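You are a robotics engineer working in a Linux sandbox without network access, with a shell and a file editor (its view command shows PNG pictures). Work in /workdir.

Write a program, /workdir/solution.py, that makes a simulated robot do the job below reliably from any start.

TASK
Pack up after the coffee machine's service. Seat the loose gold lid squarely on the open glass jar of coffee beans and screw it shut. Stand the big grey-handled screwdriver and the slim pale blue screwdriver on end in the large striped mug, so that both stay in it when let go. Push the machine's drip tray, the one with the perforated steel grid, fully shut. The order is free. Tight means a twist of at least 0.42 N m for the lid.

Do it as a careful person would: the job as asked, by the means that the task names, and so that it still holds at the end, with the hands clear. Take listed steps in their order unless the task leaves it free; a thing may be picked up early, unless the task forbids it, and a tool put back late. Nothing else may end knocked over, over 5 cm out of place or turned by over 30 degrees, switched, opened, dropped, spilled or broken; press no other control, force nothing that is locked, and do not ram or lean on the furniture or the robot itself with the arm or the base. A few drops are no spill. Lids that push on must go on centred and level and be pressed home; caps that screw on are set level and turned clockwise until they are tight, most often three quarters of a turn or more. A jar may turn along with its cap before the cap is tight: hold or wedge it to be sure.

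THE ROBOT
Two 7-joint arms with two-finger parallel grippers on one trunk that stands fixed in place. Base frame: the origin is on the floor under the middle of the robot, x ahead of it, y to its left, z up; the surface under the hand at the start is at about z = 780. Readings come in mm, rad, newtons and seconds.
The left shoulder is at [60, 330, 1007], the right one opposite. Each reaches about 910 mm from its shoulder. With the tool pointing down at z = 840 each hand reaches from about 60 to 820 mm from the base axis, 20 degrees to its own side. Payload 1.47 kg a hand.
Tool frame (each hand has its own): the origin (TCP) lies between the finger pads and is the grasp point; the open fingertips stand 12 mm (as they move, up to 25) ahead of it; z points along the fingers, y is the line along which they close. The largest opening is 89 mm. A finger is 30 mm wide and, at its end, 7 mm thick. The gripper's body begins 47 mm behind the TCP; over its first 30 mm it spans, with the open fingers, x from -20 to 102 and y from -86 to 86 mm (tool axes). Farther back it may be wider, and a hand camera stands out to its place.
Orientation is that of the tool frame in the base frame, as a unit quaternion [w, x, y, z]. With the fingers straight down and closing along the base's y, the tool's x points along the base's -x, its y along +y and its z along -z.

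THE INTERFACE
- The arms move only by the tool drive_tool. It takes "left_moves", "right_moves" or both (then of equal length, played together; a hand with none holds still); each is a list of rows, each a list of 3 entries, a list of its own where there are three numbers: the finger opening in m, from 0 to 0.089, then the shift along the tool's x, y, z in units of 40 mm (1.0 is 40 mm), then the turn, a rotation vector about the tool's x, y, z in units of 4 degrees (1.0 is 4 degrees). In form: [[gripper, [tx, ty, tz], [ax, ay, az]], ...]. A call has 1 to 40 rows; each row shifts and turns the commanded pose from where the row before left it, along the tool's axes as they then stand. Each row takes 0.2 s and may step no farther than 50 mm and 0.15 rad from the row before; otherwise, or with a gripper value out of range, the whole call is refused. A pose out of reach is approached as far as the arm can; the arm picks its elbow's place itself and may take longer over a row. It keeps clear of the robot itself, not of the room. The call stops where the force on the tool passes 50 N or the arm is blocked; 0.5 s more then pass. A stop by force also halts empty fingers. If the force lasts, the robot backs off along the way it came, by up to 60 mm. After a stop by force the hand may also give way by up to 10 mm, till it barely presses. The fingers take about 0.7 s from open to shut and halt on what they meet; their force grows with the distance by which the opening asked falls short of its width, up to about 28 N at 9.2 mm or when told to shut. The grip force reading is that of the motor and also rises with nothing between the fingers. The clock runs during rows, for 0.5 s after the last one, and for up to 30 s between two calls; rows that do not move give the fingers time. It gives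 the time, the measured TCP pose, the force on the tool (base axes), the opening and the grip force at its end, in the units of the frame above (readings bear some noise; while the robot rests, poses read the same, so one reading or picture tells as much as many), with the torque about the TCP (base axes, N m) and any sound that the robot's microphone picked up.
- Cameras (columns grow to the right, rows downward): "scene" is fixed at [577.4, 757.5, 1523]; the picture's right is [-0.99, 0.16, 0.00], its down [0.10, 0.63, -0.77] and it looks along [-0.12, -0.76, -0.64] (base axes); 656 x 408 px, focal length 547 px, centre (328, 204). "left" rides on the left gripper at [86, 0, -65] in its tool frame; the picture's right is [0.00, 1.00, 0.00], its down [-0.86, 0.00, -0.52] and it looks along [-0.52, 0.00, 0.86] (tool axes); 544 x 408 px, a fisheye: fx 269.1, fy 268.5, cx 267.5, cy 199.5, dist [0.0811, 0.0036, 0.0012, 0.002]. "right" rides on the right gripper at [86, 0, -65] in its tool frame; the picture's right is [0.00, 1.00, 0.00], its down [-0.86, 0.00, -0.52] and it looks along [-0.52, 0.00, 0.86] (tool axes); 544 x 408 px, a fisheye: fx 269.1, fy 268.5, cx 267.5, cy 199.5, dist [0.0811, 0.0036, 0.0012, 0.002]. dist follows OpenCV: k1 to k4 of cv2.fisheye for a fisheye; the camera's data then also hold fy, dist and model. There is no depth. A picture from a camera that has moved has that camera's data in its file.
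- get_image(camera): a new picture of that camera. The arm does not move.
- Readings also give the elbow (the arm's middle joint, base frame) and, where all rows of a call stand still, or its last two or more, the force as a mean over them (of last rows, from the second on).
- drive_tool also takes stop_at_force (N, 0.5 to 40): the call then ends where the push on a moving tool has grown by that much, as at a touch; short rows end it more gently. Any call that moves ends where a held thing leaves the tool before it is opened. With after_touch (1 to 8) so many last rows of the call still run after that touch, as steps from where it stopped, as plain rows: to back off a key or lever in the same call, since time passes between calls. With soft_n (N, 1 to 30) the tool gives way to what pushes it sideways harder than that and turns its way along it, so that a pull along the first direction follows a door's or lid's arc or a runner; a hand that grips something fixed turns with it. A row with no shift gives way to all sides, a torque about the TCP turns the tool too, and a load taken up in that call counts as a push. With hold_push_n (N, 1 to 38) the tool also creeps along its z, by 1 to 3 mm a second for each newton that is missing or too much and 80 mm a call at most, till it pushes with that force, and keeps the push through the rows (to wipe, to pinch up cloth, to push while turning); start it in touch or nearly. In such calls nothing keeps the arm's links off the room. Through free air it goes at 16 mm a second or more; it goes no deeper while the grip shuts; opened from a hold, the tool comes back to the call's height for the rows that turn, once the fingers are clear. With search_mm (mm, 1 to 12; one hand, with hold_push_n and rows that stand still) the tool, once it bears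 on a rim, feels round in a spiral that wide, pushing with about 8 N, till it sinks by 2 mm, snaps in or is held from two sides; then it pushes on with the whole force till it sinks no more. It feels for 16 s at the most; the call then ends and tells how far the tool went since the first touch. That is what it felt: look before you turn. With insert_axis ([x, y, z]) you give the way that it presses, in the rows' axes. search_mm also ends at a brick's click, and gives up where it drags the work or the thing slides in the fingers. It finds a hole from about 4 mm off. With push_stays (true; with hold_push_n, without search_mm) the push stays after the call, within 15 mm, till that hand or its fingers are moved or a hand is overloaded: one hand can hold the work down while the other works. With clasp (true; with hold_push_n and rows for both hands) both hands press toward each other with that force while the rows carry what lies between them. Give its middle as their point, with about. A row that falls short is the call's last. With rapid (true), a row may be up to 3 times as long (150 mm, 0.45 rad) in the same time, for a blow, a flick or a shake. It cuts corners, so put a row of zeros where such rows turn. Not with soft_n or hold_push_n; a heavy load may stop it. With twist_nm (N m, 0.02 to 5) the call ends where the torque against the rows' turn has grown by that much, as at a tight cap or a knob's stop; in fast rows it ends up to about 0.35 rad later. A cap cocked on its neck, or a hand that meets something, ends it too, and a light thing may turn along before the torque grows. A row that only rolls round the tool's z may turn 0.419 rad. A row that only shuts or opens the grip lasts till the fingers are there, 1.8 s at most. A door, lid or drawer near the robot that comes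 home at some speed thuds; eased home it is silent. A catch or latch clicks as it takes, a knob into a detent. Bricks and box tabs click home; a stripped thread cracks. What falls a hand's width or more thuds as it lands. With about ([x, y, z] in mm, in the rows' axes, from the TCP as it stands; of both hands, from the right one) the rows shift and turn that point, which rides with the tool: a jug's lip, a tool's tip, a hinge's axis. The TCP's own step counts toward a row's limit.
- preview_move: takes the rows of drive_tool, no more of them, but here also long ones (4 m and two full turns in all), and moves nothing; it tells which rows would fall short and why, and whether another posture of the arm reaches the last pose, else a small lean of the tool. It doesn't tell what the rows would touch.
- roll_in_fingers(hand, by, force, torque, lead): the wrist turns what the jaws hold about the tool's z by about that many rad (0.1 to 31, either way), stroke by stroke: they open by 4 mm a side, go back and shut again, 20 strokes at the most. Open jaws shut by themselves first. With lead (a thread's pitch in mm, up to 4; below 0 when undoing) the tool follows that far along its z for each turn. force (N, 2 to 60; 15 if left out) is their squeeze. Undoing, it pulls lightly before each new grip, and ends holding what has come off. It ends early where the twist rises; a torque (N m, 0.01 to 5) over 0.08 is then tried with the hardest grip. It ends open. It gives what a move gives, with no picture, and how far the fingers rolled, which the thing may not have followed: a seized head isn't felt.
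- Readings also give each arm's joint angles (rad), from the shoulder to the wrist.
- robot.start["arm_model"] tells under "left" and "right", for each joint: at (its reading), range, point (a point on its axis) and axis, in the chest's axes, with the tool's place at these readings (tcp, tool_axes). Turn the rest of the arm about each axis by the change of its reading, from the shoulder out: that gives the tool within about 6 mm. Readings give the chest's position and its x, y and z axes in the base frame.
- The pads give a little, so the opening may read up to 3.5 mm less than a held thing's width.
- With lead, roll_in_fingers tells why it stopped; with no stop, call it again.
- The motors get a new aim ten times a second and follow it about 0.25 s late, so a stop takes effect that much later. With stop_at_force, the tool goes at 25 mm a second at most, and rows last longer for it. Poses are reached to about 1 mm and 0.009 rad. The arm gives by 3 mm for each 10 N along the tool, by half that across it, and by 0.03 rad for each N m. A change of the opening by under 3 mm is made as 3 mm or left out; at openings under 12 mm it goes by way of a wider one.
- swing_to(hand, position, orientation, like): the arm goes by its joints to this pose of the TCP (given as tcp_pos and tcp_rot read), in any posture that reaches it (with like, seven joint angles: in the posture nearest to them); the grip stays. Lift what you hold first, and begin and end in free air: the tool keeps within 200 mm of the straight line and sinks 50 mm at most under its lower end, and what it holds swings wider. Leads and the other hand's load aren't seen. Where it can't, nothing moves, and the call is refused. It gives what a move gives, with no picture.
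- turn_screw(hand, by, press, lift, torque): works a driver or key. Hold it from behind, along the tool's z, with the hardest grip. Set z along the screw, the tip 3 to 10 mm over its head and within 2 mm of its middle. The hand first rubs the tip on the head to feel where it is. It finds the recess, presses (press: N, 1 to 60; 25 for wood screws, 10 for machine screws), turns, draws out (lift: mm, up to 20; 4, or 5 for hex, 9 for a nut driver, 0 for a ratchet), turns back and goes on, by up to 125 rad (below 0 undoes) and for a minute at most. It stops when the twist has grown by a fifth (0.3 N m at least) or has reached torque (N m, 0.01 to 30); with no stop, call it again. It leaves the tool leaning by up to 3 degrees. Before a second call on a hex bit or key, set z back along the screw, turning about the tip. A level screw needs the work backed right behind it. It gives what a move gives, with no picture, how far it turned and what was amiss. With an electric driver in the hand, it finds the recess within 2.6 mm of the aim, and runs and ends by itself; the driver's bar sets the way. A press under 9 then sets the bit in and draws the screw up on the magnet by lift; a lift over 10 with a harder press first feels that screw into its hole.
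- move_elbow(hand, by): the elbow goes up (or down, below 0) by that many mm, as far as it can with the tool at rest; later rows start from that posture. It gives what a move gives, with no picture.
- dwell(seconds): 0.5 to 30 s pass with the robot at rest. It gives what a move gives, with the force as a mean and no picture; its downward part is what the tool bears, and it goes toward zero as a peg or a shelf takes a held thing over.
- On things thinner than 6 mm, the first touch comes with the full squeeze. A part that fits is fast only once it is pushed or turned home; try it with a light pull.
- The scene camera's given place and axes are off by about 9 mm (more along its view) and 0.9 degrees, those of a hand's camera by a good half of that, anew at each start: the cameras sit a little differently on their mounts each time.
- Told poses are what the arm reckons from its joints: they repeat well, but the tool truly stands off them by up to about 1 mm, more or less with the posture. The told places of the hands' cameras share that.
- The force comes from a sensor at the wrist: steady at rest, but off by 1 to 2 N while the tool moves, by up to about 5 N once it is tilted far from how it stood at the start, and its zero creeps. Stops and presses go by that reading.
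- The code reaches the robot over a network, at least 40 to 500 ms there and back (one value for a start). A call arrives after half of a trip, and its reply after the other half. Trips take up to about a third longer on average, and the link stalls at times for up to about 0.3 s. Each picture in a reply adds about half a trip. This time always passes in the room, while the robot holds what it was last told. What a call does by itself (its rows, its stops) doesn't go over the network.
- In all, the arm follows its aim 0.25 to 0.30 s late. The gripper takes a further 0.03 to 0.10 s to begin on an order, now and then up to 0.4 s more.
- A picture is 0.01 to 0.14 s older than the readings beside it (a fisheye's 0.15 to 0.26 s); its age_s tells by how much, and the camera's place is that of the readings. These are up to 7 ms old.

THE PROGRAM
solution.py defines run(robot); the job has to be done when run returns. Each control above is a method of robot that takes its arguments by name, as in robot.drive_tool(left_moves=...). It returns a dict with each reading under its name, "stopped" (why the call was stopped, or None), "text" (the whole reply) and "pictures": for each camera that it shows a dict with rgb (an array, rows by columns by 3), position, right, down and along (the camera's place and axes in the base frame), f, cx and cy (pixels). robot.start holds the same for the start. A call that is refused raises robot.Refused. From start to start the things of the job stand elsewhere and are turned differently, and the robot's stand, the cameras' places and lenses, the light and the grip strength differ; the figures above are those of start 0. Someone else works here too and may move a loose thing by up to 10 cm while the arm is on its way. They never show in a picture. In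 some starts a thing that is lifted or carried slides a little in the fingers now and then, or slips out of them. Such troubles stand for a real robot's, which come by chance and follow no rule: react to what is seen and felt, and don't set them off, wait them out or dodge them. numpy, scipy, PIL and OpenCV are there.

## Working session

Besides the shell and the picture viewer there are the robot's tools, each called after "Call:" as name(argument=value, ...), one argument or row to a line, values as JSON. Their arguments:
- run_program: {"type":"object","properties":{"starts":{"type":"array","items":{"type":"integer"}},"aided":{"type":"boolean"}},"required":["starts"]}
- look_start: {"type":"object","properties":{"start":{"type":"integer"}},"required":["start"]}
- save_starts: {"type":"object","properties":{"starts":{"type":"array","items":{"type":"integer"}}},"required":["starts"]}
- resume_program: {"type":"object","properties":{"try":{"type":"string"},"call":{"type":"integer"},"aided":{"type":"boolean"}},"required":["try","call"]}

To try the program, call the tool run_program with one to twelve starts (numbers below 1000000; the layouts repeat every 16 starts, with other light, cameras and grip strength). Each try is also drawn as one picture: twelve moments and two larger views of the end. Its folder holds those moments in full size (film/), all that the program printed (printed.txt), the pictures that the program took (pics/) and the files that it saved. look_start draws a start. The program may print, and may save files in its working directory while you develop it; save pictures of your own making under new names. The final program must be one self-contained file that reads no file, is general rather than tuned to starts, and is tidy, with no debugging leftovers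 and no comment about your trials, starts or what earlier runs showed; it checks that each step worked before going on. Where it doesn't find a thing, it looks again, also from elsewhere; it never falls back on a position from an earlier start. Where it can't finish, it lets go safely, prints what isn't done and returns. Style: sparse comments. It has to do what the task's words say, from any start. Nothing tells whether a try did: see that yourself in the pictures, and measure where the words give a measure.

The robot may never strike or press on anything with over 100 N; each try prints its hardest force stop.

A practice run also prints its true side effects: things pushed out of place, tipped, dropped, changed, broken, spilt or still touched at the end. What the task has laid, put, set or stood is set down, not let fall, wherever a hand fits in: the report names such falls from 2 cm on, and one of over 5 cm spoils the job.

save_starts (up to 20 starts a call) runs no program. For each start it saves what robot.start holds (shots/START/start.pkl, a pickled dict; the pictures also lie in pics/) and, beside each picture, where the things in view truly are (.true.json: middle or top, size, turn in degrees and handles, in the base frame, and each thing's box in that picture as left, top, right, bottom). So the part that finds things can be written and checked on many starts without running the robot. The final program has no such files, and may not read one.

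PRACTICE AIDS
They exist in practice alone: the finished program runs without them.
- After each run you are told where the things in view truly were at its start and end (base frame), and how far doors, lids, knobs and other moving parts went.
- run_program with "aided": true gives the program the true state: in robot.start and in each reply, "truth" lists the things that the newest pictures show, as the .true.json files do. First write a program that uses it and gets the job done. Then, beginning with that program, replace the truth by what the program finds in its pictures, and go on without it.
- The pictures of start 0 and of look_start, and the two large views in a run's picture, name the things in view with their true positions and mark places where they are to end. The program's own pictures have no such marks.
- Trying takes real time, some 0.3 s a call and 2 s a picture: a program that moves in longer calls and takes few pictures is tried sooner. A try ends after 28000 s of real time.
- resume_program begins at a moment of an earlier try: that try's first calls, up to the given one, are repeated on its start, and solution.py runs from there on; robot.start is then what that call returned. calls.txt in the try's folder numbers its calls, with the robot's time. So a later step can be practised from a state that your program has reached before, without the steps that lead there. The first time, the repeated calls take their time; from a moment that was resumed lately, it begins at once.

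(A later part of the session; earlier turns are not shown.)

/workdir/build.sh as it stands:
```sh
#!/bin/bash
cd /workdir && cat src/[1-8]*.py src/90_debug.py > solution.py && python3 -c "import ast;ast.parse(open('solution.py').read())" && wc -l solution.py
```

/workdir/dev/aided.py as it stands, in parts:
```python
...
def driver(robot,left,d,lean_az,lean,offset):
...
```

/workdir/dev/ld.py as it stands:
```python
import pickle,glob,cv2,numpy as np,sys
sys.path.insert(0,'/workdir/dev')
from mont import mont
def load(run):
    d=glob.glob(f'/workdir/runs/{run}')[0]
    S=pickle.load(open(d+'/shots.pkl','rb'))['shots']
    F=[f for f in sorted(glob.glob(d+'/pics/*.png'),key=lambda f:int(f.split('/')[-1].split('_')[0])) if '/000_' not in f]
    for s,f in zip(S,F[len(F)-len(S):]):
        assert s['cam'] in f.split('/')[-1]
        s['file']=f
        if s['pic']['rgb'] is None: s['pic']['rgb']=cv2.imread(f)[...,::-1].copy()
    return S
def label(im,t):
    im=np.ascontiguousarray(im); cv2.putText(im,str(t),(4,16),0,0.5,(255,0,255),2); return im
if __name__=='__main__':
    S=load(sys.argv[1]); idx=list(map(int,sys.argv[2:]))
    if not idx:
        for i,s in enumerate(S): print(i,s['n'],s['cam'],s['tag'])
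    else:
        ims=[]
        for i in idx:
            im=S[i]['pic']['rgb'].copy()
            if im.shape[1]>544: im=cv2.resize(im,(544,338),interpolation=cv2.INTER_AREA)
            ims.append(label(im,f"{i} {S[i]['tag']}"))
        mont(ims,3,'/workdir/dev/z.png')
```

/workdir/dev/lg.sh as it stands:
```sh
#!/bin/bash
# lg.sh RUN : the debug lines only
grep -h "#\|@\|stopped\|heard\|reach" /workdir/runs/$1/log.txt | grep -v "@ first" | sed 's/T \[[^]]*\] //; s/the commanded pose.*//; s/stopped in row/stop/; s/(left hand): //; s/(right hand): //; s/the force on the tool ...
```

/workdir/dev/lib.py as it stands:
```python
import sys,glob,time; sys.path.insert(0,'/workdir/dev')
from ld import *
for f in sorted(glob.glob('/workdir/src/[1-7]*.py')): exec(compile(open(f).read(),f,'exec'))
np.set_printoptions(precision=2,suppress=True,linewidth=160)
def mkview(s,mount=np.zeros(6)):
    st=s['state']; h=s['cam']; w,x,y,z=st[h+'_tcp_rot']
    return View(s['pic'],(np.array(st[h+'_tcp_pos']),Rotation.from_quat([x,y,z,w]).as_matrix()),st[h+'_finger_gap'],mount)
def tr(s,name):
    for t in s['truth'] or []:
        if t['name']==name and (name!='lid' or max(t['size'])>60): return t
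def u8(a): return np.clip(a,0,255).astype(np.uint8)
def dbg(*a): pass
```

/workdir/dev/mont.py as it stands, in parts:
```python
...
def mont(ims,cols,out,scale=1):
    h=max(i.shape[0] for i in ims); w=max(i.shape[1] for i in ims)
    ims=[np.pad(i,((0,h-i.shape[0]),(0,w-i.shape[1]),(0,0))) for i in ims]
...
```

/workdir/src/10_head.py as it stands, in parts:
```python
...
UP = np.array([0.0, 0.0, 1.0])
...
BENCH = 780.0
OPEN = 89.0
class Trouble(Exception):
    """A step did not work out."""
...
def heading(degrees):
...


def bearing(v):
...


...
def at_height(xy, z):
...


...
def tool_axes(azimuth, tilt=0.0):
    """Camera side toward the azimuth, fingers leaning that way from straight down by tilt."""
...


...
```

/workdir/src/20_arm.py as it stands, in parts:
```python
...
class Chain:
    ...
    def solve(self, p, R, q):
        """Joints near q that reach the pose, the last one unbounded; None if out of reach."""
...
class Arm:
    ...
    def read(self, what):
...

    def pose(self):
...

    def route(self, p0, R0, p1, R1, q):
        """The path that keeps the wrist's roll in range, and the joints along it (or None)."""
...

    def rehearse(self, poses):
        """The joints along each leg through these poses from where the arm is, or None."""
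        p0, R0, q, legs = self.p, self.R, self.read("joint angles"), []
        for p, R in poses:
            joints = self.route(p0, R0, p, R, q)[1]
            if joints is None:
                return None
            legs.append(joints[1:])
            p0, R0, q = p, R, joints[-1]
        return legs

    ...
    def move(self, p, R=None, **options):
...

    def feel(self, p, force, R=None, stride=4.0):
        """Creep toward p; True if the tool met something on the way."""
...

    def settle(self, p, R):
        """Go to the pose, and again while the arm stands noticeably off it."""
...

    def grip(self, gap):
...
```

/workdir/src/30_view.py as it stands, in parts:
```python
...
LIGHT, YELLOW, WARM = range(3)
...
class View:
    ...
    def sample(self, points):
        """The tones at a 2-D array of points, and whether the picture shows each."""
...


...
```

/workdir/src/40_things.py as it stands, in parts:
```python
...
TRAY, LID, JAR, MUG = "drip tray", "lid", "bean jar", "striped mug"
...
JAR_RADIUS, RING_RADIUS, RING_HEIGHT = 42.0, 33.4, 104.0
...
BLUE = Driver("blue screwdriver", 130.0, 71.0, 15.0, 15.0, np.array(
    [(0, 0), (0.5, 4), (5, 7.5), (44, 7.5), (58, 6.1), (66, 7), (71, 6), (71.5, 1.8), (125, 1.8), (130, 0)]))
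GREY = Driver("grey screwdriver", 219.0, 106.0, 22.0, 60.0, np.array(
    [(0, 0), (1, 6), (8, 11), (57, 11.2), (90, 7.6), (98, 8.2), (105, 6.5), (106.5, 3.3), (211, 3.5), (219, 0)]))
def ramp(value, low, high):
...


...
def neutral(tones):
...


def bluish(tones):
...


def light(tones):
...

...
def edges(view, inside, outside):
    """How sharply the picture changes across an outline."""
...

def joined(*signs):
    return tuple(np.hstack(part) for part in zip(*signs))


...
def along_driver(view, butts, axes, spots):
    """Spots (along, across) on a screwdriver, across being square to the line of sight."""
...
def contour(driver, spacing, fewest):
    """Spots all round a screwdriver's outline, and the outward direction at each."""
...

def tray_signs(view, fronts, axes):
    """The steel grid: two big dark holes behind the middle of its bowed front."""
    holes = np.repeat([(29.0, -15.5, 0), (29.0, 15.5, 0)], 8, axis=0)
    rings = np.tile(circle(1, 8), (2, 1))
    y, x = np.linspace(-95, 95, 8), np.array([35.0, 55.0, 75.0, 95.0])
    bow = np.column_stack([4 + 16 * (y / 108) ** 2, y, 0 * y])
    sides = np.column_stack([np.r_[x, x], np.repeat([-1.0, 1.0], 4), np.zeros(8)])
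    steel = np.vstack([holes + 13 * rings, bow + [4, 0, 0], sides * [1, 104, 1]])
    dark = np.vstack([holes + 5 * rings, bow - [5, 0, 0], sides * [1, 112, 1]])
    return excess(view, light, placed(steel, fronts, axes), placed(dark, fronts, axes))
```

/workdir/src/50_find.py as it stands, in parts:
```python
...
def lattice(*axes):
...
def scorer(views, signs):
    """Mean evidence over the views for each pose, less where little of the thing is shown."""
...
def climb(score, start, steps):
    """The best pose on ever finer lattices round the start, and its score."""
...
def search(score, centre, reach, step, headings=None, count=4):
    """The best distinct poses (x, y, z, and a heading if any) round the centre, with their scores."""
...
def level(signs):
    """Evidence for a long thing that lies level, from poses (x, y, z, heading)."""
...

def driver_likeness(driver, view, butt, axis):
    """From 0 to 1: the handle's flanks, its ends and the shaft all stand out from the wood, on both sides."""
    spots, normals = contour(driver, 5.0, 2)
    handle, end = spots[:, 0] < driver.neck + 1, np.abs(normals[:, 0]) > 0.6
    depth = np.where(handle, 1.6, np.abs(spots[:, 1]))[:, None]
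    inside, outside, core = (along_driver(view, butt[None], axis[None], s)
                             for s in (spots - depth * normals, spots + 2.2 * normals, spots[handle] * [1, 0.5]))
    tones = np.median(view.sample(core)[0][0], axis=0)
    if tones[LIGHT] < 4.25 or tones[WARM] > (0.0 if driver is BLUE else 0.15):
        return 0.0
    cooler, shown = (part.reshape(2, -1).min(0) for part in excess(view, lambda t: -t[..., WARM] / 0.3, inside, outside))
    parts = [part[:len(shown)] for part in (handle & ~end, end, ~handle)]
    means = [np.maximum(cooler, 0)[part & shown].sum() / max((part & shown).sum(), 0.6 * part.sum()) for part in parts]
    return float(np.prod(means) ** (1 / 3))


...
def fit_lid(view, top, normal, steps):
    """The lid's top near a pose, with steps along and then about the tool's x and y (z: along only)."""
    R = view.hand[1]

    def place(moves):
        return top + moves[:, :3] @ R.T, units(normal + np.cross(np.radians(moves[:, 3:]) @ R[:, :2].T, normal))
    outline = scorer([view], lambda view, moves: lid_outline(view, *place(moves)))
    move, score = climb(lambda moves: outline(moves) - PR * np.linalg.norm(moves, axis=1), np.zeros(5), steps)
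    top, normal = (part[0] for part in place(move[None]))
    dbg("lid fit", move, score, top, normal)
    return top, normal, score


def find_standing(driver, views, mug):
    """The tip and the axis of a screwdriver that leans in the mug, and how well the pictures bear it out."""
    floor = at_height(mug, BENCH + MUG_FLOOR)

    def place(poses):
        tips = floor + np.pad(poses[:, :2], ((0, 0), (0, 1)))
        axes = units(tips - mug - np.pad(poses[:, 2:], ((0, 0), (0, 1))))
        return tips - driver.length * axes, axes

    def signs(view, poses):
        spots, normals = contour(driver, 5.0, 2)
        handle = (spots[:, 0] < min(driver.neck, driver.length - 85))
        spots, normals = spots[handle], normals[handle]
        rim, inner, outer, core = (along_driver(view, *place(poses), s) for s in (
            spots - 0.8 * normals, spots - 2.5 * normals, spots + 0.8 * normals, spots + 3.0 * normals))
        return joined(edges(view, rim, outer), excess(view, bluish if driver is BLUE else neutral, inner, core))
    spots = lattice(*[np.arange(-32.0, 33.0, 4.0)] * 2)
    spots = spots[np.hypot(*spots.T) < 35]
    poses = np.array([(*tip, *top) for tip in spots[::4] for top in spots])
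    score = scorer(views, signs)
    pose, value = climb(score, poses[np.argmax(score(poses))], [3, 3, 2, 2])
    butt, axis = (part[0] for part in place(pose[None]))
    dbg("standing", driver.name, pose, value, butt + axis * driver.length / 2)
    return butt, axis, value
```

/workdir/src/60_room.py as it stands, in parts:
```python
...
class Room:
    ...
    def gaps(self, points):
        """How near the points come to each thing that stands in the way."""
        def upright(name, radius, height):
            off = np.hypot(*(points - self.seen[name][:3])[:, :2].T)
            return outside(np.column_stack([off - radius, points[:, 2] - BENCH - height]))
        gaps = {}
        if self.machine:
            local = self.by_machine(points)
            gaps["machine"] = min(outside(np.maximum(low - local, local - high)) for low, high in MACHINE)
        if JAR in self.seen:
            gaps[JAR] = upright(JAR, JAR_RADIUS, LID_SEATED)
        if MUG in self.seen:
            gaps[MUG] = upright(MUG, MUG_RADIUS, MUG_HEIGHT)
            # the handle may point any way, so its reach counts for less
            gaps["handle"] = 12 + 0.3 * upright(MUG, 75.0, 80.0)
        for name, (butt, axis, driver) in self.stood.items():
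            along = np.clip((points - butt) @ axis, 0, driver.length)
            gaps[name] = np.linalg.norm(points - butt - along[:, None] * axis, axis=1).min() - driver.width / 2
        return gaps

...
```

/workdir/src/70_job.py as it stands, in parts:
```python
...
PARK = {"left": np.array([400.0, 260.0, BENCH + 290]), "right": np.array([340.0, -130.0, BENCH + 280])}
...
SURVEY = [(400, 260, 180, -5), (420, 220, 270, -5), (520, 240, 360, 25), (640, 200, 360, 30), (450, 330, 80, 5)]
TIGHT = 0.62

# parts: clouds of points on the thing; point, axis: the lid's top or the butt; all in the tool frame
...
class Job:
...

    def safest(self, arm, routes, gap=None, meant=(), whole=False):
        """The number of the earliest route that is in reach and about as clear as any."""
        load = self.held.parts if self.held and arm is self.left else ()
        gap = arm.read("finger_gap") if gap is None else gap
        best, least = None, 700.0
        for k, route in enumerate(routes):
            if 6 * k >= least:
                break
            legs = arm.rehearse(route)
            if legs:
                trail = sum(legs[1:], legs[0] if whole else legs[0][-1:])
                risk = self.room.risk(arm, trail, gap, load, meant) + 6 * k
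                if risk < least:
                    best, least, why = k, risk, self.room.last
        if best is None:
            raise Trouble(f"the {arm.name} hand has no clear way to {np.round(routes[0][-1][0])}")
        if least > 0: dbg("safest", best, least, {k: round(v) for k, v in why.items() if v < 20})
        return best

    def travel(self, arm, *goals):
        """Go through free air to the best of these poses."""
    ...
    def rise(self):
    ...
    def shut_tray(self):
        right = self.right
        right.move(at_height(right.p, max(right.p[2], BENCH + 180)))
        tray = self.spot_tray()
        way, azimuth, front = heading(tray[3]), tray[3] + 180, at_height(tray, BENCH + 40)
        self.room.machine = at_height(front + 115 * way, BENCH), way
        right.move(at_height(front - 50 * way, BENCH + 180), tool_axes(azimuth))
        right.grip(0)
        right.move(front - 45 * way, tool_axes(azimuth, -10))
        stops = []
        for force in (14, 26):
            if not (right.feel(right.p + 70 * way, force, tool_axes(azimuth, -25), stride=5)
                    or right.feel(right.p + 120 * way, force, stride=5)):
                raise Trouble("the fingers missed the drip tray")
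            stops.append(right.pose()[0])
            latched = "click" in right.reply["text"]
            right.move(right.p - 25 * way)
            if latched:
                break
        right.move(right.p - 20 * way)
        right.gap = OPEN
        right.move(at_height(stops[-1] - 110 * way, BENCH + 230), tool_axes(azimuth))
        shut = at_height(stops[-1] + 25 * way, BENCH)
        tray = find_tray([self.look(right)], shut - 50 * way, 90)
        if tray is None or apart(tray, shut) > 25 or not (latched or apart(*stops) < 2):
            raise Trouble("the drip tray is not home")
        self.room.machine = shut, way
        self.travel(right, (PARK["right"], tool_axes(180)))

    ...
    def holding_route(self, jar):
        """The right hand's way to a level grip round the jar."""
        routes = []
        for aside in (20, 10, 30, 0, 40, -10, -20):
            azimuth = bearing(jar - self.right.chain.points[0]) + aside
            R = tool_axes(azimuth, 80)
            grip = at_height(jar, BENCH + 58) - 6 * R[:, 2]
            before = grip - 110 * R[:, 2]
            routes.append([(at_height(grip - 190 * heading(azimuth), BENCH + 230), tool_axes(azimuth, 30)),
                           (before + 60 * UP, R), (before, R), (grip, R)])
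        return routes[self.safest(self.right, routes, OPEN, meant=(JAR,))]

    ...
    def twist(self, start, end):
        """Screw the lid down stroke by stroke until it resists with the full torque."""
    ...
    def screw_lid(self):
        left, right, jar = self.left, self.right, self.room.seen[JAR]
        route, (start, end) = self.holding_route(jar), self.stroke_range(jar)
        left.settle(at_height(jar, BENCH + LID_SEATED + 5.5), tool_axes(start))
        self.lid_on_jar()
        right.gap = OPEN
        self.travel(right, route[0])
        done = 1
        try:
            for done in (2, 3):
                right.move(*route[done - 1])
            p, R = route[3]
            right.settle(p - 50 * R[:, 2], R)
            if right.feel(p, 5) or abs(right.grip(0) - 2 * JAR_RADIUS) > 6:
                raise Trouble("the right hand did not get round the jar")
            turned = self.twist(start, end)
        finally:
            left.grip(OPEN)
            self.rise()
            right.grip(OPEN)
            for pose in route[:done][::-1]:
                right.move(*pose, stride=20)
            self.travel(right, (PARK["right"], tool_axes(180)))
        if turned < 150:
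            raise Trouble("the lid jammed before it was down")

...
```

```bash
cd /workdir && sed -i 's/outline(moves) - PR \*/outline(moves) - 0.02 */' src/50_find.py && python3 - <<'E'
s=open('src/20_arm.py').read()
a=s.index('    def rehearse'); b=s.index('    def drive')
s=s[:a]+'''    def rehearse(self, poses, posture=None):
        """The joints along each leg through these poses, or None; with a posture, the first leg is a swing."""
        p0, R0, q, legs = self.p, self.R, self.read("joint angles"), []
        for p, R in poses:
            if posture is None or legs:
                joints = self.route(p0, R0, p, R, q)[1]
            else:
                goal = self.chain.solve(p, R, posture)
                joints = None if goal is None else list(np.linspace(q, goal, 12))
            if joints is None:
                return None
            legs.append(joints[1:])
            p0, R0, q = p, R, joints[-1]
        return legs

    def swing(self, p, R, posture):
        """Go by the joints to a pose, in the posture nearest to the given one."""
        x, y, z, w = Rotation.from_matrix(R).as_quat()
        like = self.chain.solve(p, R, posture)
        self.reply = self.robot.swing_to(hand=self.name, position=p.tolist(), orientation=[w, x, y, z],
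                                         like=list(posture if like is None else like))
        self.p, self.R = self.pose()
        if np.linalg.norm(self.p - p) > 10:
            raise Trouble(f"the {self.name} arm was stopped in its swing")

'''+s[b:]
s=s.replace("orientation=[w, x, y, z],","orientation=[float(v) for v in (w, x, y, z)],").replace("like=list(posture if like is None else like))","like=[float(v) for v in (posture if like is None else like)])")
open('src/20_arm.py','w').write(s)

s=open('src/60_room.py').read()
s=s.replace('12 + 0.3 * upright','17 + 0.15 * upright')
s=s.replace('''            if self.machine:
                found.append(("wall"''','''            found.append(("bench", joints[3:, 2].min() - BENCH - 55))
            if self.machine:
                found.append(("wall"''')
open('src/60_room.py','w').write(s)

s=open('src/70_job.py').read()
s=s.replace("TIGHT = 0.62\n","""# postures of the right arm: hand down, and hand level with the wrist above it, clear of the bench
HANGING = np.array([0.4, -0.5, 0.1, 2.2, 0.05, 1.4, -2.6])
LEVEL = np.array([1.2, 0.3, -0.45, 2.2, 2.35, 0.95, -2.55])
TIGHT = 0.62
""")
s=s.replace("meant=(), whole=False):","meant=(), whole=False, posture=None):").replace("legs = arm.rehearse(route)","legs = arm.rehearse(route, posture)")
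s=s.replace('''            routes.append([(at_height(grip - 190 * heading(azimuth), BENCH + 230), tool_axes(azimuth, 30)),
                           (before + 60 * UP, R), (before, R), (grip, R)])
        return routes[self.safest(self.right, routes, OPEN, meant=(JAR,))]''','''            routes.append([(grip - 165 * R[:, 2] + 110 * UP, R), (before, R), (grip, R)])
        return routes[self.safest(self.right, routes, OPEN, (JAR,), True, LEVEL)]''')
a=s.index("        right.gap = OPEN\n        self.travel(right, route[0])"); b=s.index("        if turned < 150:")
s=s[:a]+'''        standby, before, (p, R) = route
        right.swing(*standby, LEVEL)
        try:
            right.move(*before)
            right.settle(p - 50 * R[:, 2], R)
            if right.feel(p, 5) or abs(right.grip(0) - 2 * JAR_RADIUS) > 6:
                raise Trouble("the right hand did not get round the jar")
            turned = self.twist(start, end)
        finally:
            left.grip(OPEN)
            right.grip(OPEN)
            right.move(*before, stride=15)
            right.move(*standby)
            right.swing(PARK["right"], tool_axes(180), HANGING)
            self.rise()
'''+s[b:]
open('src/70_job.py','w').write(s)
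E
./build.sh
```

```text
1290 solution.py
```

Call:
run_program(
  starts=[17,22,26],
  aided=true,
)

```text
start 17: the program ran to its end; ended at 404 s after 185 calls; force stops 0; side effects: none; picture: runs/014_start17/film.png
truly, at the start (base frame, mm): bean jar middle [551.0, 151.0, 839.0], turned 24.0 degrees; grey screwdriver middle [849.0, 170.0, 791.0], turned -178.0 degrees; striped mug middle [636.0, -9.0, 825.0], turned -149.0 degrees; blue screwdriver middle [738.0, 144.0, 787.0], turned -172.0 degrees; drip tray middle [603.0, -213.0, 805.0], slid to 115.0 (shut 0.0, open 230.0); cup size dial middle [618.0, -125.0, 1056.0], turned to 0.0 degrees (shut 0.0, open 120.0); power key middle [616.0, -178.0, 1053.0], slid to -0.0 (shut 0.0, open 2.0); coffee key middle [615.0, -206.0, 1053.0], slid to -0.0 (shut 0.0, open 2.0); rinse key middle [616.0, -234.0, 1053.0], slid to -0.0 (shut 0.0, open 2.0); coffee spout middle [592.0, -206.0, 927.0], slid to 0.0 (shut 0.0, open 12.0); aroma dial middle [618.0, -285.0, 1053.0], turned to 0.0 degrees (shut 0.0, open 120.0); drip grid middle [510.0, -199.0, 813.0], turned 180.0 degrees; lid middle [430.0, 170.0, 787.0], turned 180.0 degrees; rail bracket middle [691.0, -268.0, 1057.0], slid to 0.0 (shut 0.0, open 8.0); grounds box middle [640.0, -224.0, 833.0], turned 180.0 degrees; brew unit middle [752.0, -252.0, 945.0], turned 180.0 degrees
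truly, at the end (base frame, mm): bean jar middle [554.0, 151.0, 839.0], turned 15.0 degrees; grey screwdriver middle [664.0, 27.0, 872.0], turned 62.0 degrees; striped mug middle [635.0, -11.0, 825.0], turned -149.0 degrees; blue screwdriver middle [641.0, -2.0, 838.0], turned -115.0 degrees; drip tray middle [718.0, -213.0, 805.0], slid to -0.0 (shut 0.0, open 230.0); cup size dial middle [618.0, -125.0, 1056.0], turned to 0.0 degrees (shut 0.0, open 120.0); lid middle [554.0, 151.0, 894.0], turned 172.0 degrees; coffee spout middle [592.0, -206.0, 926.0], slid to 0.1 (shut 0.0, open 12.0); flat brush middle [709.0, 73.0, 784.0], turned -170.0 degrees; rail bracket middle [691.0, -268.0, 1057.0], slid to 0.0 (shut 0.0, open 8.0); coffee machine middle [794.0, -199.0, 942.0], turned 180.0 degrees; brew unit middle [752.0, -252.0, 945.0], turned 180.0 degrees; old outlet valve middle [846.0, 16.0, 798.0], turned 180.0 degrees; drip grid middle [625.0, -199.0, 813.0], turned 180.0 degrees; torch switch middle [713.0, 285.0, 816.0], slid to -0.0 (shut 0.0, open 6.0); pocket torch middle [722.0, 288.0, 797.0], turned 20.0 degrees
truly, parts that move: drip tray slides from 0 (shut) to 230 (open) mm: 115 at the start, -0 to 115 on the way, -0 at the end; cup size dial turns from 0 (shut) to 120 (open) degrees: 0 at the start, 0 to 0 on the way, 0 at the end; power key slides from 0 (shut) to 2 (open) mm: -0 at the start, -0 to -0 on the way, -0 at the end; coffee key slides from 0 (shut) to 2 (open) mm: -0 at the start, -0 to -0 on the way, -0 at the end; rinse key slides from 0 (shut) to 2 (open) mm: -0 at the start, -0 to -0 on the way, -0 at the end; coffee spout slides from 0 (shut) to 12 (open) mm: 0 at the start, 0 to 0.1 on the way, 0.1 at the end; aroma dial turns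 from 0 (shut) to 120 (open) degrees: 0 at the start, 0 to 0 on the way, 0 at the end; rail bracket slides from 0 (shut) to 8 (open) mm: 0 at the start, 0 to 0 on the way, 0 at the end
trying again: the grey screwdriver is no longer where it was
trying again: the grey screwdriver is no longer where it was
trying again: the left hand cannot reach [580. -20. 930.]
all done
cpu 32.0

start 22: the program ran to its end; ended at 327 s after 161 calls; force stops 0; side effects: none; picture: runs/014_start22/film.png
truly, at the start (base frame, mm): bean jar middle [284.0, 346.0, 839.0], turned 17.0 degrees; grey screwdriver middle [749.0, 220.0, 791.0], turned -178.0 degrees; striped mug middle [536.0, 41.0, 825.0], turned -149.0 degrees; blue screwdriver middle [638.0, 194.0, 787.0], turned -172.0 degrees; drip tray middle [503.0, -162.0, 805.0], slid to 115.0 (shut 0.0, open 230.0); cup size dial middle [518.0, -75.0, 1056.0], turned to 0.0 degrees (shut 0.0, open 120.0); power key middle [516.0, -128.0, 1053.0], slid to -0.0 (shut 0.0, open 2.0); coffee key middle [515.0, -156.0, 1053.0], slid to -0.0 (shut 0.0, open 2.0); rinse key middle [516.0, -184.0, 1053.0], slid to -0.0 (shut 0.0, open 2.0); aroma dial middle [518.0, -235.0, 1053.0], turned to 0.0 degrees (shut 0.0, open 120.0); coffee spout middle [492.0, -156.0, 927.0], slid to 0.0 (shut 0.0, open 12.0); rail bracket middle [591.0, -218.0, 1057.0], slid to 0.0 (shut 0.0, open 8.0); lid middle [330.0, 220.0, 787.0], turned 180.0 degrees; drip grid middle [410.0, -149.0, 813.0], turned 180.0 degrees; brew unit middle [652.0, -202.0, 945.0], turned 180.0 degrees; grounds box middle [540.0, -174.0, 833.0], turned 180.0 degrees
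truly, at the end (base frame, mm): bean jar middle [286.0, 347.0, 839.0], turned 16.0 degrees; grey screwdriver middle [580.0, 65.0, 873.0], turned 12.0 degrees; striped mug middle [536.0, 41.0, 825.0], turned -149.0 degrees; blue screwdriver middle [557.0, 49.0, 839.0], turned -44.0 degrees; drip tray middle [618.0, -163.0, 805.0], slid to -0.0 (shut 0.0, open 230.0); power key middle [516.0, -128.0, 1053.0], slid to -0.0 (shut 0.0, open 2.0); cup size dial middle [518.0, -75.0, 1056.0], turned to 0.0 degrees (shut 0.0, open 120.0); coffee key middle [515.0, -156.0, 1053.0], slid to -0.0 (shut 0.0, open 2.0); rinse key middle [516.0, -184.0, 1053.0], slid to -0.0 (shut 0.0, open 2.0); coffee spout middle [492.0, -156.0, 926.0], slid to 0.1 (shut 0.0, open 12.0); aroma dial middle [518.0, -235.0, 1053.0], turned to 0.0 degrees (shut 0.0, open 120.0); flat brush middle [609.0, 123.0, 784.0], turned -170.0 degrees; coffee machine middle [694.0, -149.0, 942.0], turned 180.0 degrees; drip grid middle [525.0, -149.0, 813.0], turned 180.0 degrees; old outlet valve middle [746.0, 66.0, 798.0], turned 180.0 degrees; brew unit middle [652.0, -202.0, 945.0], turned 180.0 degrees
truly, parts that move: drip tray slides from 0 (shut) to 230 (open) mm: 115 at the start, -0 to 115 on the way, -0 at the end; cup size dial turns from 0 (shut) to 120 (open) degrees: 0 at the start, 0 to 0 on the way, 0 at the end; power key slides from 0 (shut) to 2 (open) mm: -0 at the start, -0 to -0 on the way, -0 at the end; coffee key slides from 0 (shut) to 2 (open) mm: -0 at the start, -0 to -0 on the way, -0 at the end; rinse key slides from 0 (shut) to 2 (open) mm: -0 at the start, -0 to -0 on the way, -0 at the end; aroma dial turns from 0 (shut) to 120 (open) degrees: 0 at the start, 0 to 0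 on the way, 0 at the end; coffee spout slides from 0 (shut) to 12 (open) mm: 0 at the start, 0 to 0.1 on the way, 0.1 at the end; rail bracket slides from 0 (shut) to 8 (open) mm: 0 at the start, 0 to 0 on the way, 0 at the end
trying again: the grey screwdriver is no longer where it was
all done
cpu 31.2

start 26: the program ran to its end; ended at 268 s after 135 calls; force stops 0; side effects: none; picture: runs/014_start26/film.png
truly, at the start (base frame, mm): bean jar middle [498.0, 406.0, 839.0], turned 179.0 degrees; grey screwdriver middle [799.0, 170.0, 791.0], turned -178.0 degrees; striped mug middle [586.0, -9.0, 825.0], turned -149.0 degrees; blue screwdriver middle [688.0, 144.0, 787.0], turned -172.0 degrees; drip tray middle [553.0, -212.0, 805.0], slid to 115.0 (shut 0.0, open 230.0); cup size dial middle [568.0, -124.0, 1056.0], turned to 0.0 degrees (shut 0.0, open 120.0); coffee spout middle [542.0, -206.0, 927.0], slid to 0.0 (shut 0.0, open 12.0); aroma dial middle [568.0, -285.0, 1053.0], turned to 0.0 degrees (shut 0.0, open 120.0); drip grid middle [460.0, -199.0, 813.0], turned -180.0 degrees; rail bracket middle [642.0, -268.0, 1057.0], slid to 0.0 (shut 0.0, open 8.0); lid middle [380.0, 170.0, 787.0], turned -180.0 degrees; grounds box middle [590.0, -224.0, 833.0], turned -180.0 degrees; brew unit middle [702.0, -252.0, 945.0], turned -180.0 degrees; service door middle [697.0, -301.0, 957.0], turned to 0.0 degrees (shut 0.0, open 100.0); flat brush middle [659.0, 74.0, 784.0], turned -170.0 degrees; coffee machine middle [744.0, -198.0, 942.0], turned 180.0 degrees
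truly, at the end (base frame, mm): bean jar middle [500.0, 407.0, 839.0], turned 178.0 degrees; grey screwdriver middle [632.0, 8.0, 873.0], turned 0.0 degrees; striped mug middle [586.0, -9.0, 825.0], turned -149.0 degrees; blue screwdriver middle [606.0, -3.0, 839.0], turned -62.0 degrees; drip tray middle [668.0, -212.0, 805.0], slid to -0.0 (shut 0.0, open 230.0); cup size dial middle [568.0, -124.0, 1056.0], turned to 0.0 degrees (shut 0.0, open 120.0); coffee spout middle [542.0, -206.0, 926.0], slid to 0.1 (shut 0.0, open 12.0); flat brush middle [659.0, 74.0, 784.0], turned -170.0 degrees; front rail screw middle [630.0, -262.0, 1055.0], turned to 0.0 degrees (shut 0.0, open 720.0); coffee machine middle [744.0, -198.0, 942.0], turned 180.0 degrees; rail bracket middle [642.0, -268.0, 1057.0], slid to 0.0 (shut 0.0, open 8.0); old outlet valve middle [796.0, 16.0, 798.0], turned 180.0 degrees; brew unit middle [702.0, -252.0, 945.0], turned -180.0 degrees; drip grid middle [575.0, -199.0, 813.0], turned 180.0 degrees; torch switch middle [663.0, 286.0, 816.0], slid to -0.0 (shut 0.0, open 6.0); syringe middle [833.0, 117.0, 788.0], turned -41.0 degrees
truly, parts that move: drip tray slides from 0 (shut) to 230 (open) mm: 115 at the start, -0 to 115 on the way, -0 at the end; cup size dial turns from 0 (shut) to 120 (open) degrees: 0 at the start, 0 to 0 on the way, 0 at the end; coffee spout slides from 0 (shut) to 12 (open) mm: 0 at the start, 0 to 0.1 on the way, 0.1 at the end; aroma dial turns from 0 (shut) to 120 (open) degrees: 0 at the start, 0 to 0 on the way, 0 at the end; rail bracket slides from 0 (shut) to 8 (open) mm: 0 at the start, 0 to 0 on the way, 0 at the end; service door turns from 0 (shut) to 100 (open) degrees: 0 at the start, 0 to 0 on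 the way, 0 at the end; torch switch slides from 0 (shut) to 6 (open) mm: -0 at the start, -0 to -0 on the way, -0 at the end; syringe plunger slides from 0 (shut) to 54 (open) mm: 10 at the start, 10 to 10 on the way, 10 at the end
all done
cpu 16.4
```

```bash
cd /workdir && for r in 17 22 26; do echo == $r; dev/lg.sh 014_start$r 150 | grep -v "round\|@ held lid\|lid fit\|# tray\|safest . [0-9]*.0 {}\|shut_tray\|/feel l\|twist l\|turned .* 0.[01]"; done
```

```text
== 17
   # calibration [5.38, 1.58, 8.78, 3.04, 2.31, 2.6] 0.23 1315
   # blue screwdriver [670.54, 133.18, 787.5, 8.72] 0.41 [0.2, 0.27]
   # grey screwdriver [738.04, 164.72, 791.0, 1.92] 0.51 [0.14, 0.15]
   # safest 1 13.96 {'bean jar': 17}
   # safest 1 8.94 {'bean jar': 3, 'handle': 18}
   # seat [0.18, 0.0, 8.5]
41 98.9 close_jar/seat_lid l [549.4, 149.6, 910.0] F [-0.1, 0.1, 0.3] gap 70.8 28.1 e 278 j7 2.044 the left tool went since the first touch: [0.5, -2.
   # searched [0.48, -2.3, 0.2]
   # safest 1 10.19 {'bean jar': 3, 'handle': 18}
   # safest 1 10.19 {'bean jar': 3, 'handle': 18}
   @ moved bean jar [548.0, 151.0, 839.0] -> [554.0, 150.0, 839.0] 16.0 0
   @ moved lid [548.0, 151.0, 897.0] -> [554.0, 150.0, 897.0] 72.0 0
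   # turned 261.99 0.62
   @ moved lid [554.0, 150.0, 897.0] -> [554.0, 151.0, 894.0] 172.0 0
   # blue screwdriver [670.32, 133.98, 787.5, 8.4] 0.34 [0.11, 0.17]
   # blue screwdriver [671.2, 133.84, 787.5, 8.68] 0.44 [0.19, 0.25]
   # blue screwdriver [670.38, 134.14, 787.5, 8.36] 0.28 [0.14, 0.19]
   # blue screwdriver [671.48, 133.36, 787.5, 8.92] 0.37 [0.14, 0.27]
   # blue screwdriver [671.48, 133.36, 787.5, 8.92] 0.37 [0.14, 0.27]
   # blue screwdriver [671.48, 133.36, 787.5, 8.92] 0.37 [0.14, 0.27]
   # blue screwdriver [671.48, 133.36, 787.5, 8.92] 0.37 [0.18, 0.27]
   # blue screwdriver [672.58, 133.12, 787.5, 8.96] 0.44 [0.27, 0.27]
   # blue screwdriver [670.54, 134.2, 787.5, 8.28] 0.45 [0.15, 0.17]
   # safest 5 42.01 {'handle': 17}
   # blue screwdriver [666.98, 133.24, 787.5, 8.44] 0.5 [0.0, 0.11]
   @ held blue screwdriver [53.5, -0.1, 25.1] at [738.0, 144.0, 787.0] -172.0 0
   @ held blue screwdriver [52.9, -0.2, 25.5] at [738.0, 144.0, 959.0] -172.0 0
   @ held blue screwdriver [53.0, 0.3, 24.7] at [631.0, 155.0, 1028.0] -50.0 20
   # safest 5 106.32 {'striped mug': 11, 'handle': 19}
   @ held blue screwdriver [53.5, 0.2, 23.7] at [641.0, -13.0, 975.0] -119.0 75
   # floor [-0.67, 0.52, 3.1]
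   @ held blue screwdriver [53.7, -0.1, 24.1] at [650.0, 5.0, 849.0] -120.0 80
   @ moved blue screwdriver [650.0, 5.0, 849.0] -> [653.0, -5.0, 838.0] -108.0 78
   # standing blue screwdriver [30.38, -2.1, -2.6, 28.36] 0.48 [656.85, 18.49, 842.62]
   # grey screwdriver [733.58, 165.3, 791.0, 2.44] 0.59 [0.17, 0.18]
   # grey screwdriver [731.78, 164.14, 791.0, 1.8] 0.42 [0.0, 0.0]
   # TROUBLE the grey screwdriver is no longer where it was
   # grey screwdriver [735.2, 165.7, 791.0, 2.28] 0.65 [0.18, 0.31]
   # grey screwdriver [736.88, 161.3, 791.0, 3.32] 0.45 [0.0, 0.0]
   # TROUBLE the grey screwdriver is no longer where it was
   # grey screwdriver [733.32, 165.62, 791.0, 1.44] 0.55 [0.17, 0.17]
   # grey screwdriver [736.92, 163.98, 791.0, 2.84] 0.58 [0.0, 0.0]
   @ held grey screwdriver [41.7, -0.0, 47.1] at [849.0, 169.0, 791.0] -178.0 0
   @ held grey screwdriver [41.4, -0.5, 47.2] at [849.0, 170.0, 959.0] -178.0 0
   @ held grey screwdriver [41.9, 1.0, 47.6] at [640.0, 143.0, 1008.0] -50.0 45
   # safest 3 128.47 {'bean jar': 10, 'blue screwdriver': 17}
   @ held grey screwdriver [42.0, 1.4, 46.5] at [626.0, -22.0, 1016.0] -162.0 100
   # TROUBLE the left hand cannot reach [580. -20. 930.]
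   # safest 2 247.63 {'bean jar': 20, 'striped mug': 16, 'blue screwdriver': 5}
   @ held grey screwdriver [41.5, 1.8, 47.2] at [641.0, 139.0, 1009.0] -50.0 45
   @ moved blue screwdriver [653.0, -5.0, 838.0] -> [649.0, -4.0, 838.0] -112.0 74
   # safest 15 90.0 {}
   @ held grey screwdriver [41.4, 0.9, 46.4] at [676.0, 4.0, 1015.0] 38.0 99
   # floor [0.21, 0.62, 5.05]
   @ held grey screwdriver [41.6, 0.6, 46.5] at [676.0, 5.0, 878.0] 38.0 107
   @ moved blue screwdriver [649.0, -4.0, 838.0] -> [643.0, -3.0, 838.0] -117.0 78
   @ moved grey screwdriver [676.0, 5.0, 878.0] -> [664.0, 27.0, 872.0] 62.0 52
   # standing blue screwdriver [11.8, -2.64, -4.6, 27.4] 0.48 [647.83, 16.03, 845.39]
   # standing grey screwdriver [-6.18, -23.62, 22.48, 31.76] 0.55 [670.91, 31.04, 873.65]
== 22
   # safest 0 10.19 {'wall': 17}
   # calibration [6.86, -3.57, 13.56, -0.96, 2.74, 1.26] 0.29 1376
   # blue screwdriver [570.82, 185.64, 787.5, 8.52] 0.67 [0.28, 0.45]
   # grey screwdriver [844.34, 117.48, 791.0, 139.4] 0.2 [0.1, 0.13]
   # grey screwdriver [634.14, 217.44, 791.0, 1.76] 0.49 [0.2, 0.24]
   # grey screwdriver [634.14, 217.44, 791.0, 1.76] 0.49 [0.24, 0.27]
   # grey screwdriver [634.14, 217.44, 791.0, 1.76] 0.49 [0.24, 0.27]
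   # grey screwdriver [634.14, 217.44, 791.0, 1.76] 0.49 [0.24, 0.27]
   # grey screwdriver [636.36, 217.56, 791.0, 1.4] 0.48 [0.26, 0.26]
   # grey screwdriver [632.72, 216.0, 791.0, 2.36] 0.52 [0.26, 0.27]
   # safest 0 150.06 {'wrist': 8}
   # seat [0.23, 0.03, 7.18]
53 122.7 close_jar/seat_lid l [286.4, 345.9, 909.5] F [-0.3, 0.5, 0.1] gap 71.2 24.3 e 621 j7 -2.995 the left tool went since the first touch: [1.1, -
   # searched [1.43, -0.17, -1.42]
   # turned 261.81 0.65
   # blue screwdriver [571.42, 185.88, 787.5, 8.28] 0.52 [0.07, 0.16]
   # safest 0 20.77 {'handle': 15}
   # blue screwdriver [570.38, 184.78, 787.5, 368.72] 0.59 [0.0, 0.0]
   @ held blue screwdriver [36.5, 0.2, 48.9] at [638.0, 194.0, 787.0] -172.0 0
   @ held blue screwdriver [35.7, 0.2, 49.1] at [638.0, 194.0, 956.0] -172.0 0
   @ held blue screwdriver [36.2, -0.0, 48.6] at [546.0, 189.0, 1009.0] -51.0 45
   # safest 0 152.88 {'striped mug': 8, 'handle': 20}
   @ held blue screwdriver [36.8, 0.1, 49.0] at [559.0, 38.0, 975.0] -61.0 75
   # floor [-0.05, -0.71, 2.35]
   @ held blue screwdriver [36.8, -0.1, 48.8] at [548.0, 55.0, 849.0] -61.0 79
   @ moved blue screwdriver [548.0, 55.0, 849.0] -> [558.0, 52.0, 838.0] -47.0 98
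   # standing blue screwdriver [-13.92, 20.8, 24.24, -16.24] 0.57 [561.17, 48.41, 840.28]
   # grey screwdriver [634.72, 217.46, 791.0, 2.16] 0.62 [0.14, 0.2]
   # grey screwdriver [631.88, 215.76, 791.0, 1.84] 0.48 [0.0, 0.0]
   # TROUBLE the grey screwdriver is no longer where it was
   # grey screwdriver [635.58, 217.56, 791.0, 2.28] 0.57 [0.07, 0.17]
   # grey screwdriver [632.3, 215.32, 791.0, 2.8] 0.59 [0.0, 0.0]
   @ held grey screwdriver [39.1, 0.8, 45.9] at [749.0, 220.0, 791.0] -178.0 0
   @ held grey screwdriver [38.8, 1.2, 46.9] at [749.0, 220.0, 959.0] -178.0 0
   @ held grey screwdriver [39.1, 0.3, 46.3] at [543.0, 193.0, 1010.0] -50.0 45
   @ held grey screwdriver [39.5, 0.0, 46.3] at [574.0, 69.0, 1017.0] 15.0 84
   # floor [0.45, -0.04, 4.63]
   @ held grey screwdriver [40.3, 0.7, 46.1] at [576.0, 70.0, 878.0] 15.0 79
   @ moved grey screwdriver [576.0, 70.0, 878.0] -> [580.0, 65.0, 873.0] 12.0 54
   @ moved blue screwdriver [558.0, 52.0, 838.0] -> [557.0, 49.0, 839.0] -44.0 102
   # standing blue screwdriver [-9.8, 15.74, 23.76, -16.12] 0.55 [562.2, 45.71, 842.24]
   # standing grey screwdriver [-18.3, -4.34, 32.36, 13.64] 0.6 [586.06, 66.25, 877.85]
== 26
   # calibration [1.43, 1.36, 2.51, 0.95, -3.87, 1.37] 0.3 1318
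   # blue screwdriver [622.72, 134.2, 787.5, 8.76] 0.67 [0.25, 0.31]
   # grey screwdriver [689.24, 163.8, 791.0, 2.56] 0.52 [0.12, 0.21]
   # seat [-0.06, -0.35, -0.26]
   # turned 260.66 0.62
   # blue screwdriver [622.84, 134.14, 787.5, 8.8] 0.75 [0.19, 0.2]
   # safest 0 21.77 {'handle': 15}
   # blue screwdriver [623.12, 134.2, 787.5, 8.76] 0.73 [0.0, 0.0]
   @ held blue screwdriver [34.9, -0.3, 48.3] at [688.0, 144.0, 787.0] -171.0 0
   @ held blue screwdriver [34.7, -0.2, 48.5] at [688.0, 144.0, 956.0] -171.0 0
   @ held blue screwdriver [35.1, -0.8, 47.9] at [597.0, 137.0, 1010.0] -50.0 45
   @ moved lid [499.0, 407.0, 897.0] -> [500.0, 407.0, 894.0] 160.0 0
   # safest 0 169.07 {'striped mug': 7, 'handle': 20}
   @ held blue screwdriver [35.2, 0.2, 48.0] at [611.0, -15.0, 976.0] -59.0 75
   # floor [-0.07, -0.3, 1.05]
   @ held blue screwdriver [35.5, -0.6, 47.7] at [599.0, 3.0, 849.0] -57.0 79
   @ moved blue screwdriver [599.0, 3.0, 849.0] -> [604.0, -1.0, 838.0] -55.0 55
   # standing blue screwdriver [-11.08, 21.0, 18.0, -20.24] 0.55 [609.08, -5.79, 841.06]
   # grey screwdriver [685.9, 166.1, 791.0, 2.16] 0.68 [0.11, 0.14]
   # grey screwdriver [684.02, 164.76, 791.0, 362.64] 0.63 [0.0, 0.09]
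   @ held grey screwdriver [39.2, 0.5, 45.1] at [799.0, 170.0, 791.0] -178.0 0
   @ held grey screwdriver [39.0, -0.1, 45.6] at [799.0, 170.0, 960.0] -178.0 0
   @ held grey screwdriver [39.7, -0.1, 45.6] at [593.0, 141.0, 1010.0] -51.0 45
   @ held grey screwdriver [40.0, 0.0, 44.9] at [628.0, 12.0, 1016.0] 5.0 82
   # floor [0.16, -0.1, 3.78]
   @ held grey screwdriver [40.2, 0.2, 44.9] at [629.0, 13.0, 878.0] 5.0 74
   @ moved grey screwdriver [629.0, 13.0, 878.0] -> [632.0, 8.0, 873.0] 0.0 53
   # standing blue screwdriver [-7.62, 17.2, 17.04, -23.28] 0.59 [609.99, -9.05, 841.93]
   # standing grey screwdriver [-23.54, 3.7, 33.76, 6.84] 0.62 [638.44, 7.57, 876.08]
```

```bash
cd /workdir && awk '$1>=47 && $1<=60' runs/014_start22/log.txt | grep " l \[" | sed 's/F .*gap/gap/' | cut -c1-120; cd dev; cat > t2.py <<'E'
from lib import *
ims=[]
for run in ('014_start17','014_start26'):
    S=load(run)
    for i,s in enumerate(S):
        if s['tag'].endswith('inspect_mug'):
            im=s['pic']['rgb'][40:290,150:400]; ims.append(label(cv2.resize(im,None,fx=1.4,fy=1.4),i))
mont(ims,4,'z.png')
E
python3 t2.py
```

```text
49 114.6 close_jar/seat_lid l [285.2, 346.8, 940.9] gap 71.2 23.9 e 622 j7 -2.939
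50 116.0 close_jar/seat_lid/settle l [285.0, 345.7, 926.8] gap 71.2 23.8 e 619 j7 -2.943
51 118.2 close_jar/seat_lid/feel l [285.2, 346.1, 918.1] gap 71.2 24.0 e 622 j7 -2.988 stopped in row 8 (left hand): the
53 122.7 close_jar/seat_lid l [286.4, 345.9, 909.5] gap 71.2 24.3 e 621 j7 -2.995 the left tool went since the first tou
55 124.4 close_jar/seat_lid/grip l [286.4, 345.9, 909.5] gap 81.6 0.1 e 621 j7 -2.995
56 133.3 close_jar/screw_lid/settle l [286.6, 345.8, 909.4] gap 81.2 0.1 e 448 j7 1.283
57 136.1 close_jar/screw_lid/settle l [286.6, 346.0, 909.6] gap 81.6 0.2 e 383 j7 2.166
58 137.4 close_jar/screw_lid/settle l [285.5, 346.1, 909.7] gap 81.6 0.2 e 383 j7 2.166
59 138.9 close_jar/screw_lid/settle l [285.6, 347.1, 909.8] gap 81.2 0.0 e 383 j7 2.162
```

View /workdir/dev/z.png

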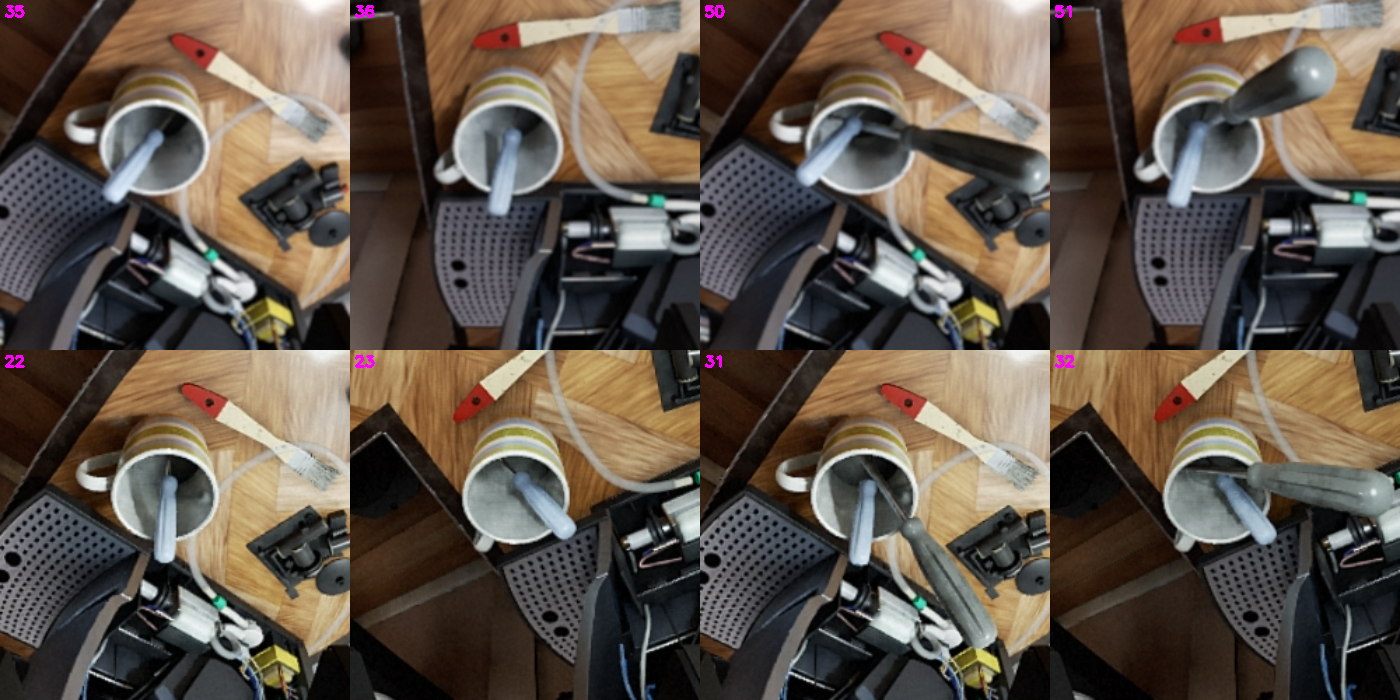

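```bash
cd /workdir && python3 - <<'E'
s=open('src/40_things.py').read()
a=s.index('def tray_signs')
s=s[:a]+'''def handle_signs(driver, view, butts, axes):
    """A handle against any background: the right colour, and an edge on both of its sides."""
    spots, normals = contour(driver, 5.0, 2)
    spots, normals = spots[spots[:, 0] < driver.neck], normals[spots[:, 0] < driver.neck]
    inside, outside = (along_driver(view, butts, axes, spots + d * normals) for d in (-2.0, 2.0))
    tones = view.sample(along_driver(view, butts, axes, (spots - 2 * normals) * [1, 0.4]))[0]
    colour = bluish(tones) * ramp(light(tones), 4.4, 4.8) if driver is BLUE else (
        neutral(tones) * ramp(tones[..., YELLOW], -0.01, 0.02) * ramp(light(tones), 3.3, 3.8))
    sharp, shown = edges(view, inside, outside)
    return both_sides(sharp * colour), both_sides(shown)


'''+s[a:]
s=s.replace('''def joined(*signs):''','''def both_sides(values):
    return np.minimum(*np.split(values, 2, axis=-1))


def joined(*signs):''')
open('src/40_things.py','w').write(s)
s=open('src/50_find.py').read()
a=s.index('    def signs(view, poses):\n        spots, normals = contour(driver, 5.0, 2)'); b=s.index('    spots = lattice(*[np.arange(-32.0')
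s=s[:a]+s[b:]
s=s.replace("score = scorer(views, signs)\n    pose, value","score = scorer(views, lambda view, poses: handle_signs(driver, view, *place(poses)))\n    pose, value")
s=s.replace("(part.reshape(2, -1).min(0) for part in excess","(both_sides(part[0]) for part in excess")
s=s.replace("    return float(np.prod(means) ** (1 / 3))","    global MEANS; MEANS = means\n    return float(np.prod(np.power(means, WTS)))")
open('src/50_find.py','w').write(s)
E
cd dev; cat >> lib.py <<'E'
import re
def mount_of(run):
    L=[l for l in open(glob.glob(f'/workdir/runs/{run}')[0]+'/log.txt') if '# calibration' in l]
    return np.array(eval(re.search(r'\[.*\]',L[-1]).group()))
E
cat > t2.py <<'E'
from lib import *
import lib
for run in ('013_start0','014_start17','014_start22','014_start26'):
    S=load(run); m=mount_of(run); I=[s for s in S if s['tag'].endswith('inspect_mug')]
    t=tr(I[0],'striped mug'); mug=at_height(np.array(t['centre'])-16.5*heading(t['yaw']),871)
    for name,ss in (('empty',[s for s in S if 'survey' in s['tag']][2:4]),('blue',I[:2]),('both',I[2:4])):
        V=[mkview(s,m) for s in ss]; out=[]
        for d in (BLUE,GREY):
            b,a,sc=find_standing(d,V,mug); t=tr(ss[-1],d.name); out+=[round(sc,2),(b+a*d.length/2-t['centre']).round() if t and t['centre'][2]>820 else '-']
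        print(run,name,*out)
    for d in (BLUE,GREY):
      out=[]
      for s in S:
        if 'take_driver' in s['tag'] and s['state']['left_grip_force']<10 and s['tag'].endswith(('sight','confirm')):
            t=tr(s,d.name)
            if not t or t['centre'][2]>800 or (d is GREY)==(tr(s,BLUE.name) is not None and tr(s,BLUE.name)['centre'][2]<800): continue
            u=-heading(t['yaw']); c=np.r_[at_height(t['centre'],780+d.width/2)-u*d.length/2,bearing(u)]
            v=mkview(s,m); sc=scorer([v],level(partial(driver_signs,d))); so=scorer([v],level(partial(driver_outline,d)))
            p=climb(lambda q:so(q)+0.3*sc(q),c,[3,3,0,2])[0]; lib.WTS=[.45,.35,.2]; k=driver_likeness(d,v,p[:3],heading(p[3])); out+=[s['tag'][-5:],round(k,2),np.array(lib.MEANS)]
      print('   ',d.name[:4],*out[:12])
E
python3 t2.py
```

```text
013_start0 empty 0.2 - 0.48 -
013_start0 blue 0.67 [ 3. -6.  3.] 0.36 -
013_start0 both 0.74 [ 2. -4.  2.] 0.62 [-1.  0.  0.]
    blue sight 0.64 [0.95 0.92 0.14] nfirm 0.69 [1.   0.67 0.31]
    grey sight 0.68 [0.8  0.71 0.42] nfirm 0.62 [0.92 0.5  0.36]
014_start17 empty 0.29 - 0.36 -
014_start17 blue 0.64 [-1. -4.  1.] 0.4 -
014_start17 both 0.65 [-1. -6.  2.] 0.46 [-38. -11.  16.]
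    blue sight 0.5 [0.9  0.87 0.05] sight 0.43 [0.87 0.83 0.03] sight 0.57 [0.88 0.82 0.12] nfirm 0.61 [0.99 0.67 0.17]
    grey sight 0.66 [0.86 0.65 0.36] nfirm 0.55 [0.87 0.5  0.23] sight 0.73 [0.83 0.81 0.44] nfirm 0.62 [0.86 0.5  0.41]
014_start22 empty 0.38 - 0.6 -
014_start22 blue 0.7 [ 3. -2.  2.] 0.37 -
014_start22 both 0.69 [ 3. -3.  2.] 0.65 [3. 2. 5.]
    blue sight 0.68 [0.95 0.94 0.18] nfirm 0.7 [0.99 0.85 0.23]
    grey sight 0.67 [0.84 0.64 0.45] nfirm 0.56 [0.84 0.5  0.26] sight 0.62 [0.81 0.67 0.3 ] nfirm 0.51 [0.86 0.5  0.15]
014_start26 empty 0.34 - 0.58 -
014_start26 blue 0.72 [ 3. -4.  2.] 0.42 -
014_start26 both 0.8 [ 3. -4.  2.] 0.64 [-1.  2. -1.]
    blue sight 0.84 [0.99 0.97 0.44] nfirm 0.81 [1.   0.99 0.36]
    grey sight 0.74 [0.92 0.65 0.55] nfirm 0.68 [0.95 0.5  0.53]
```

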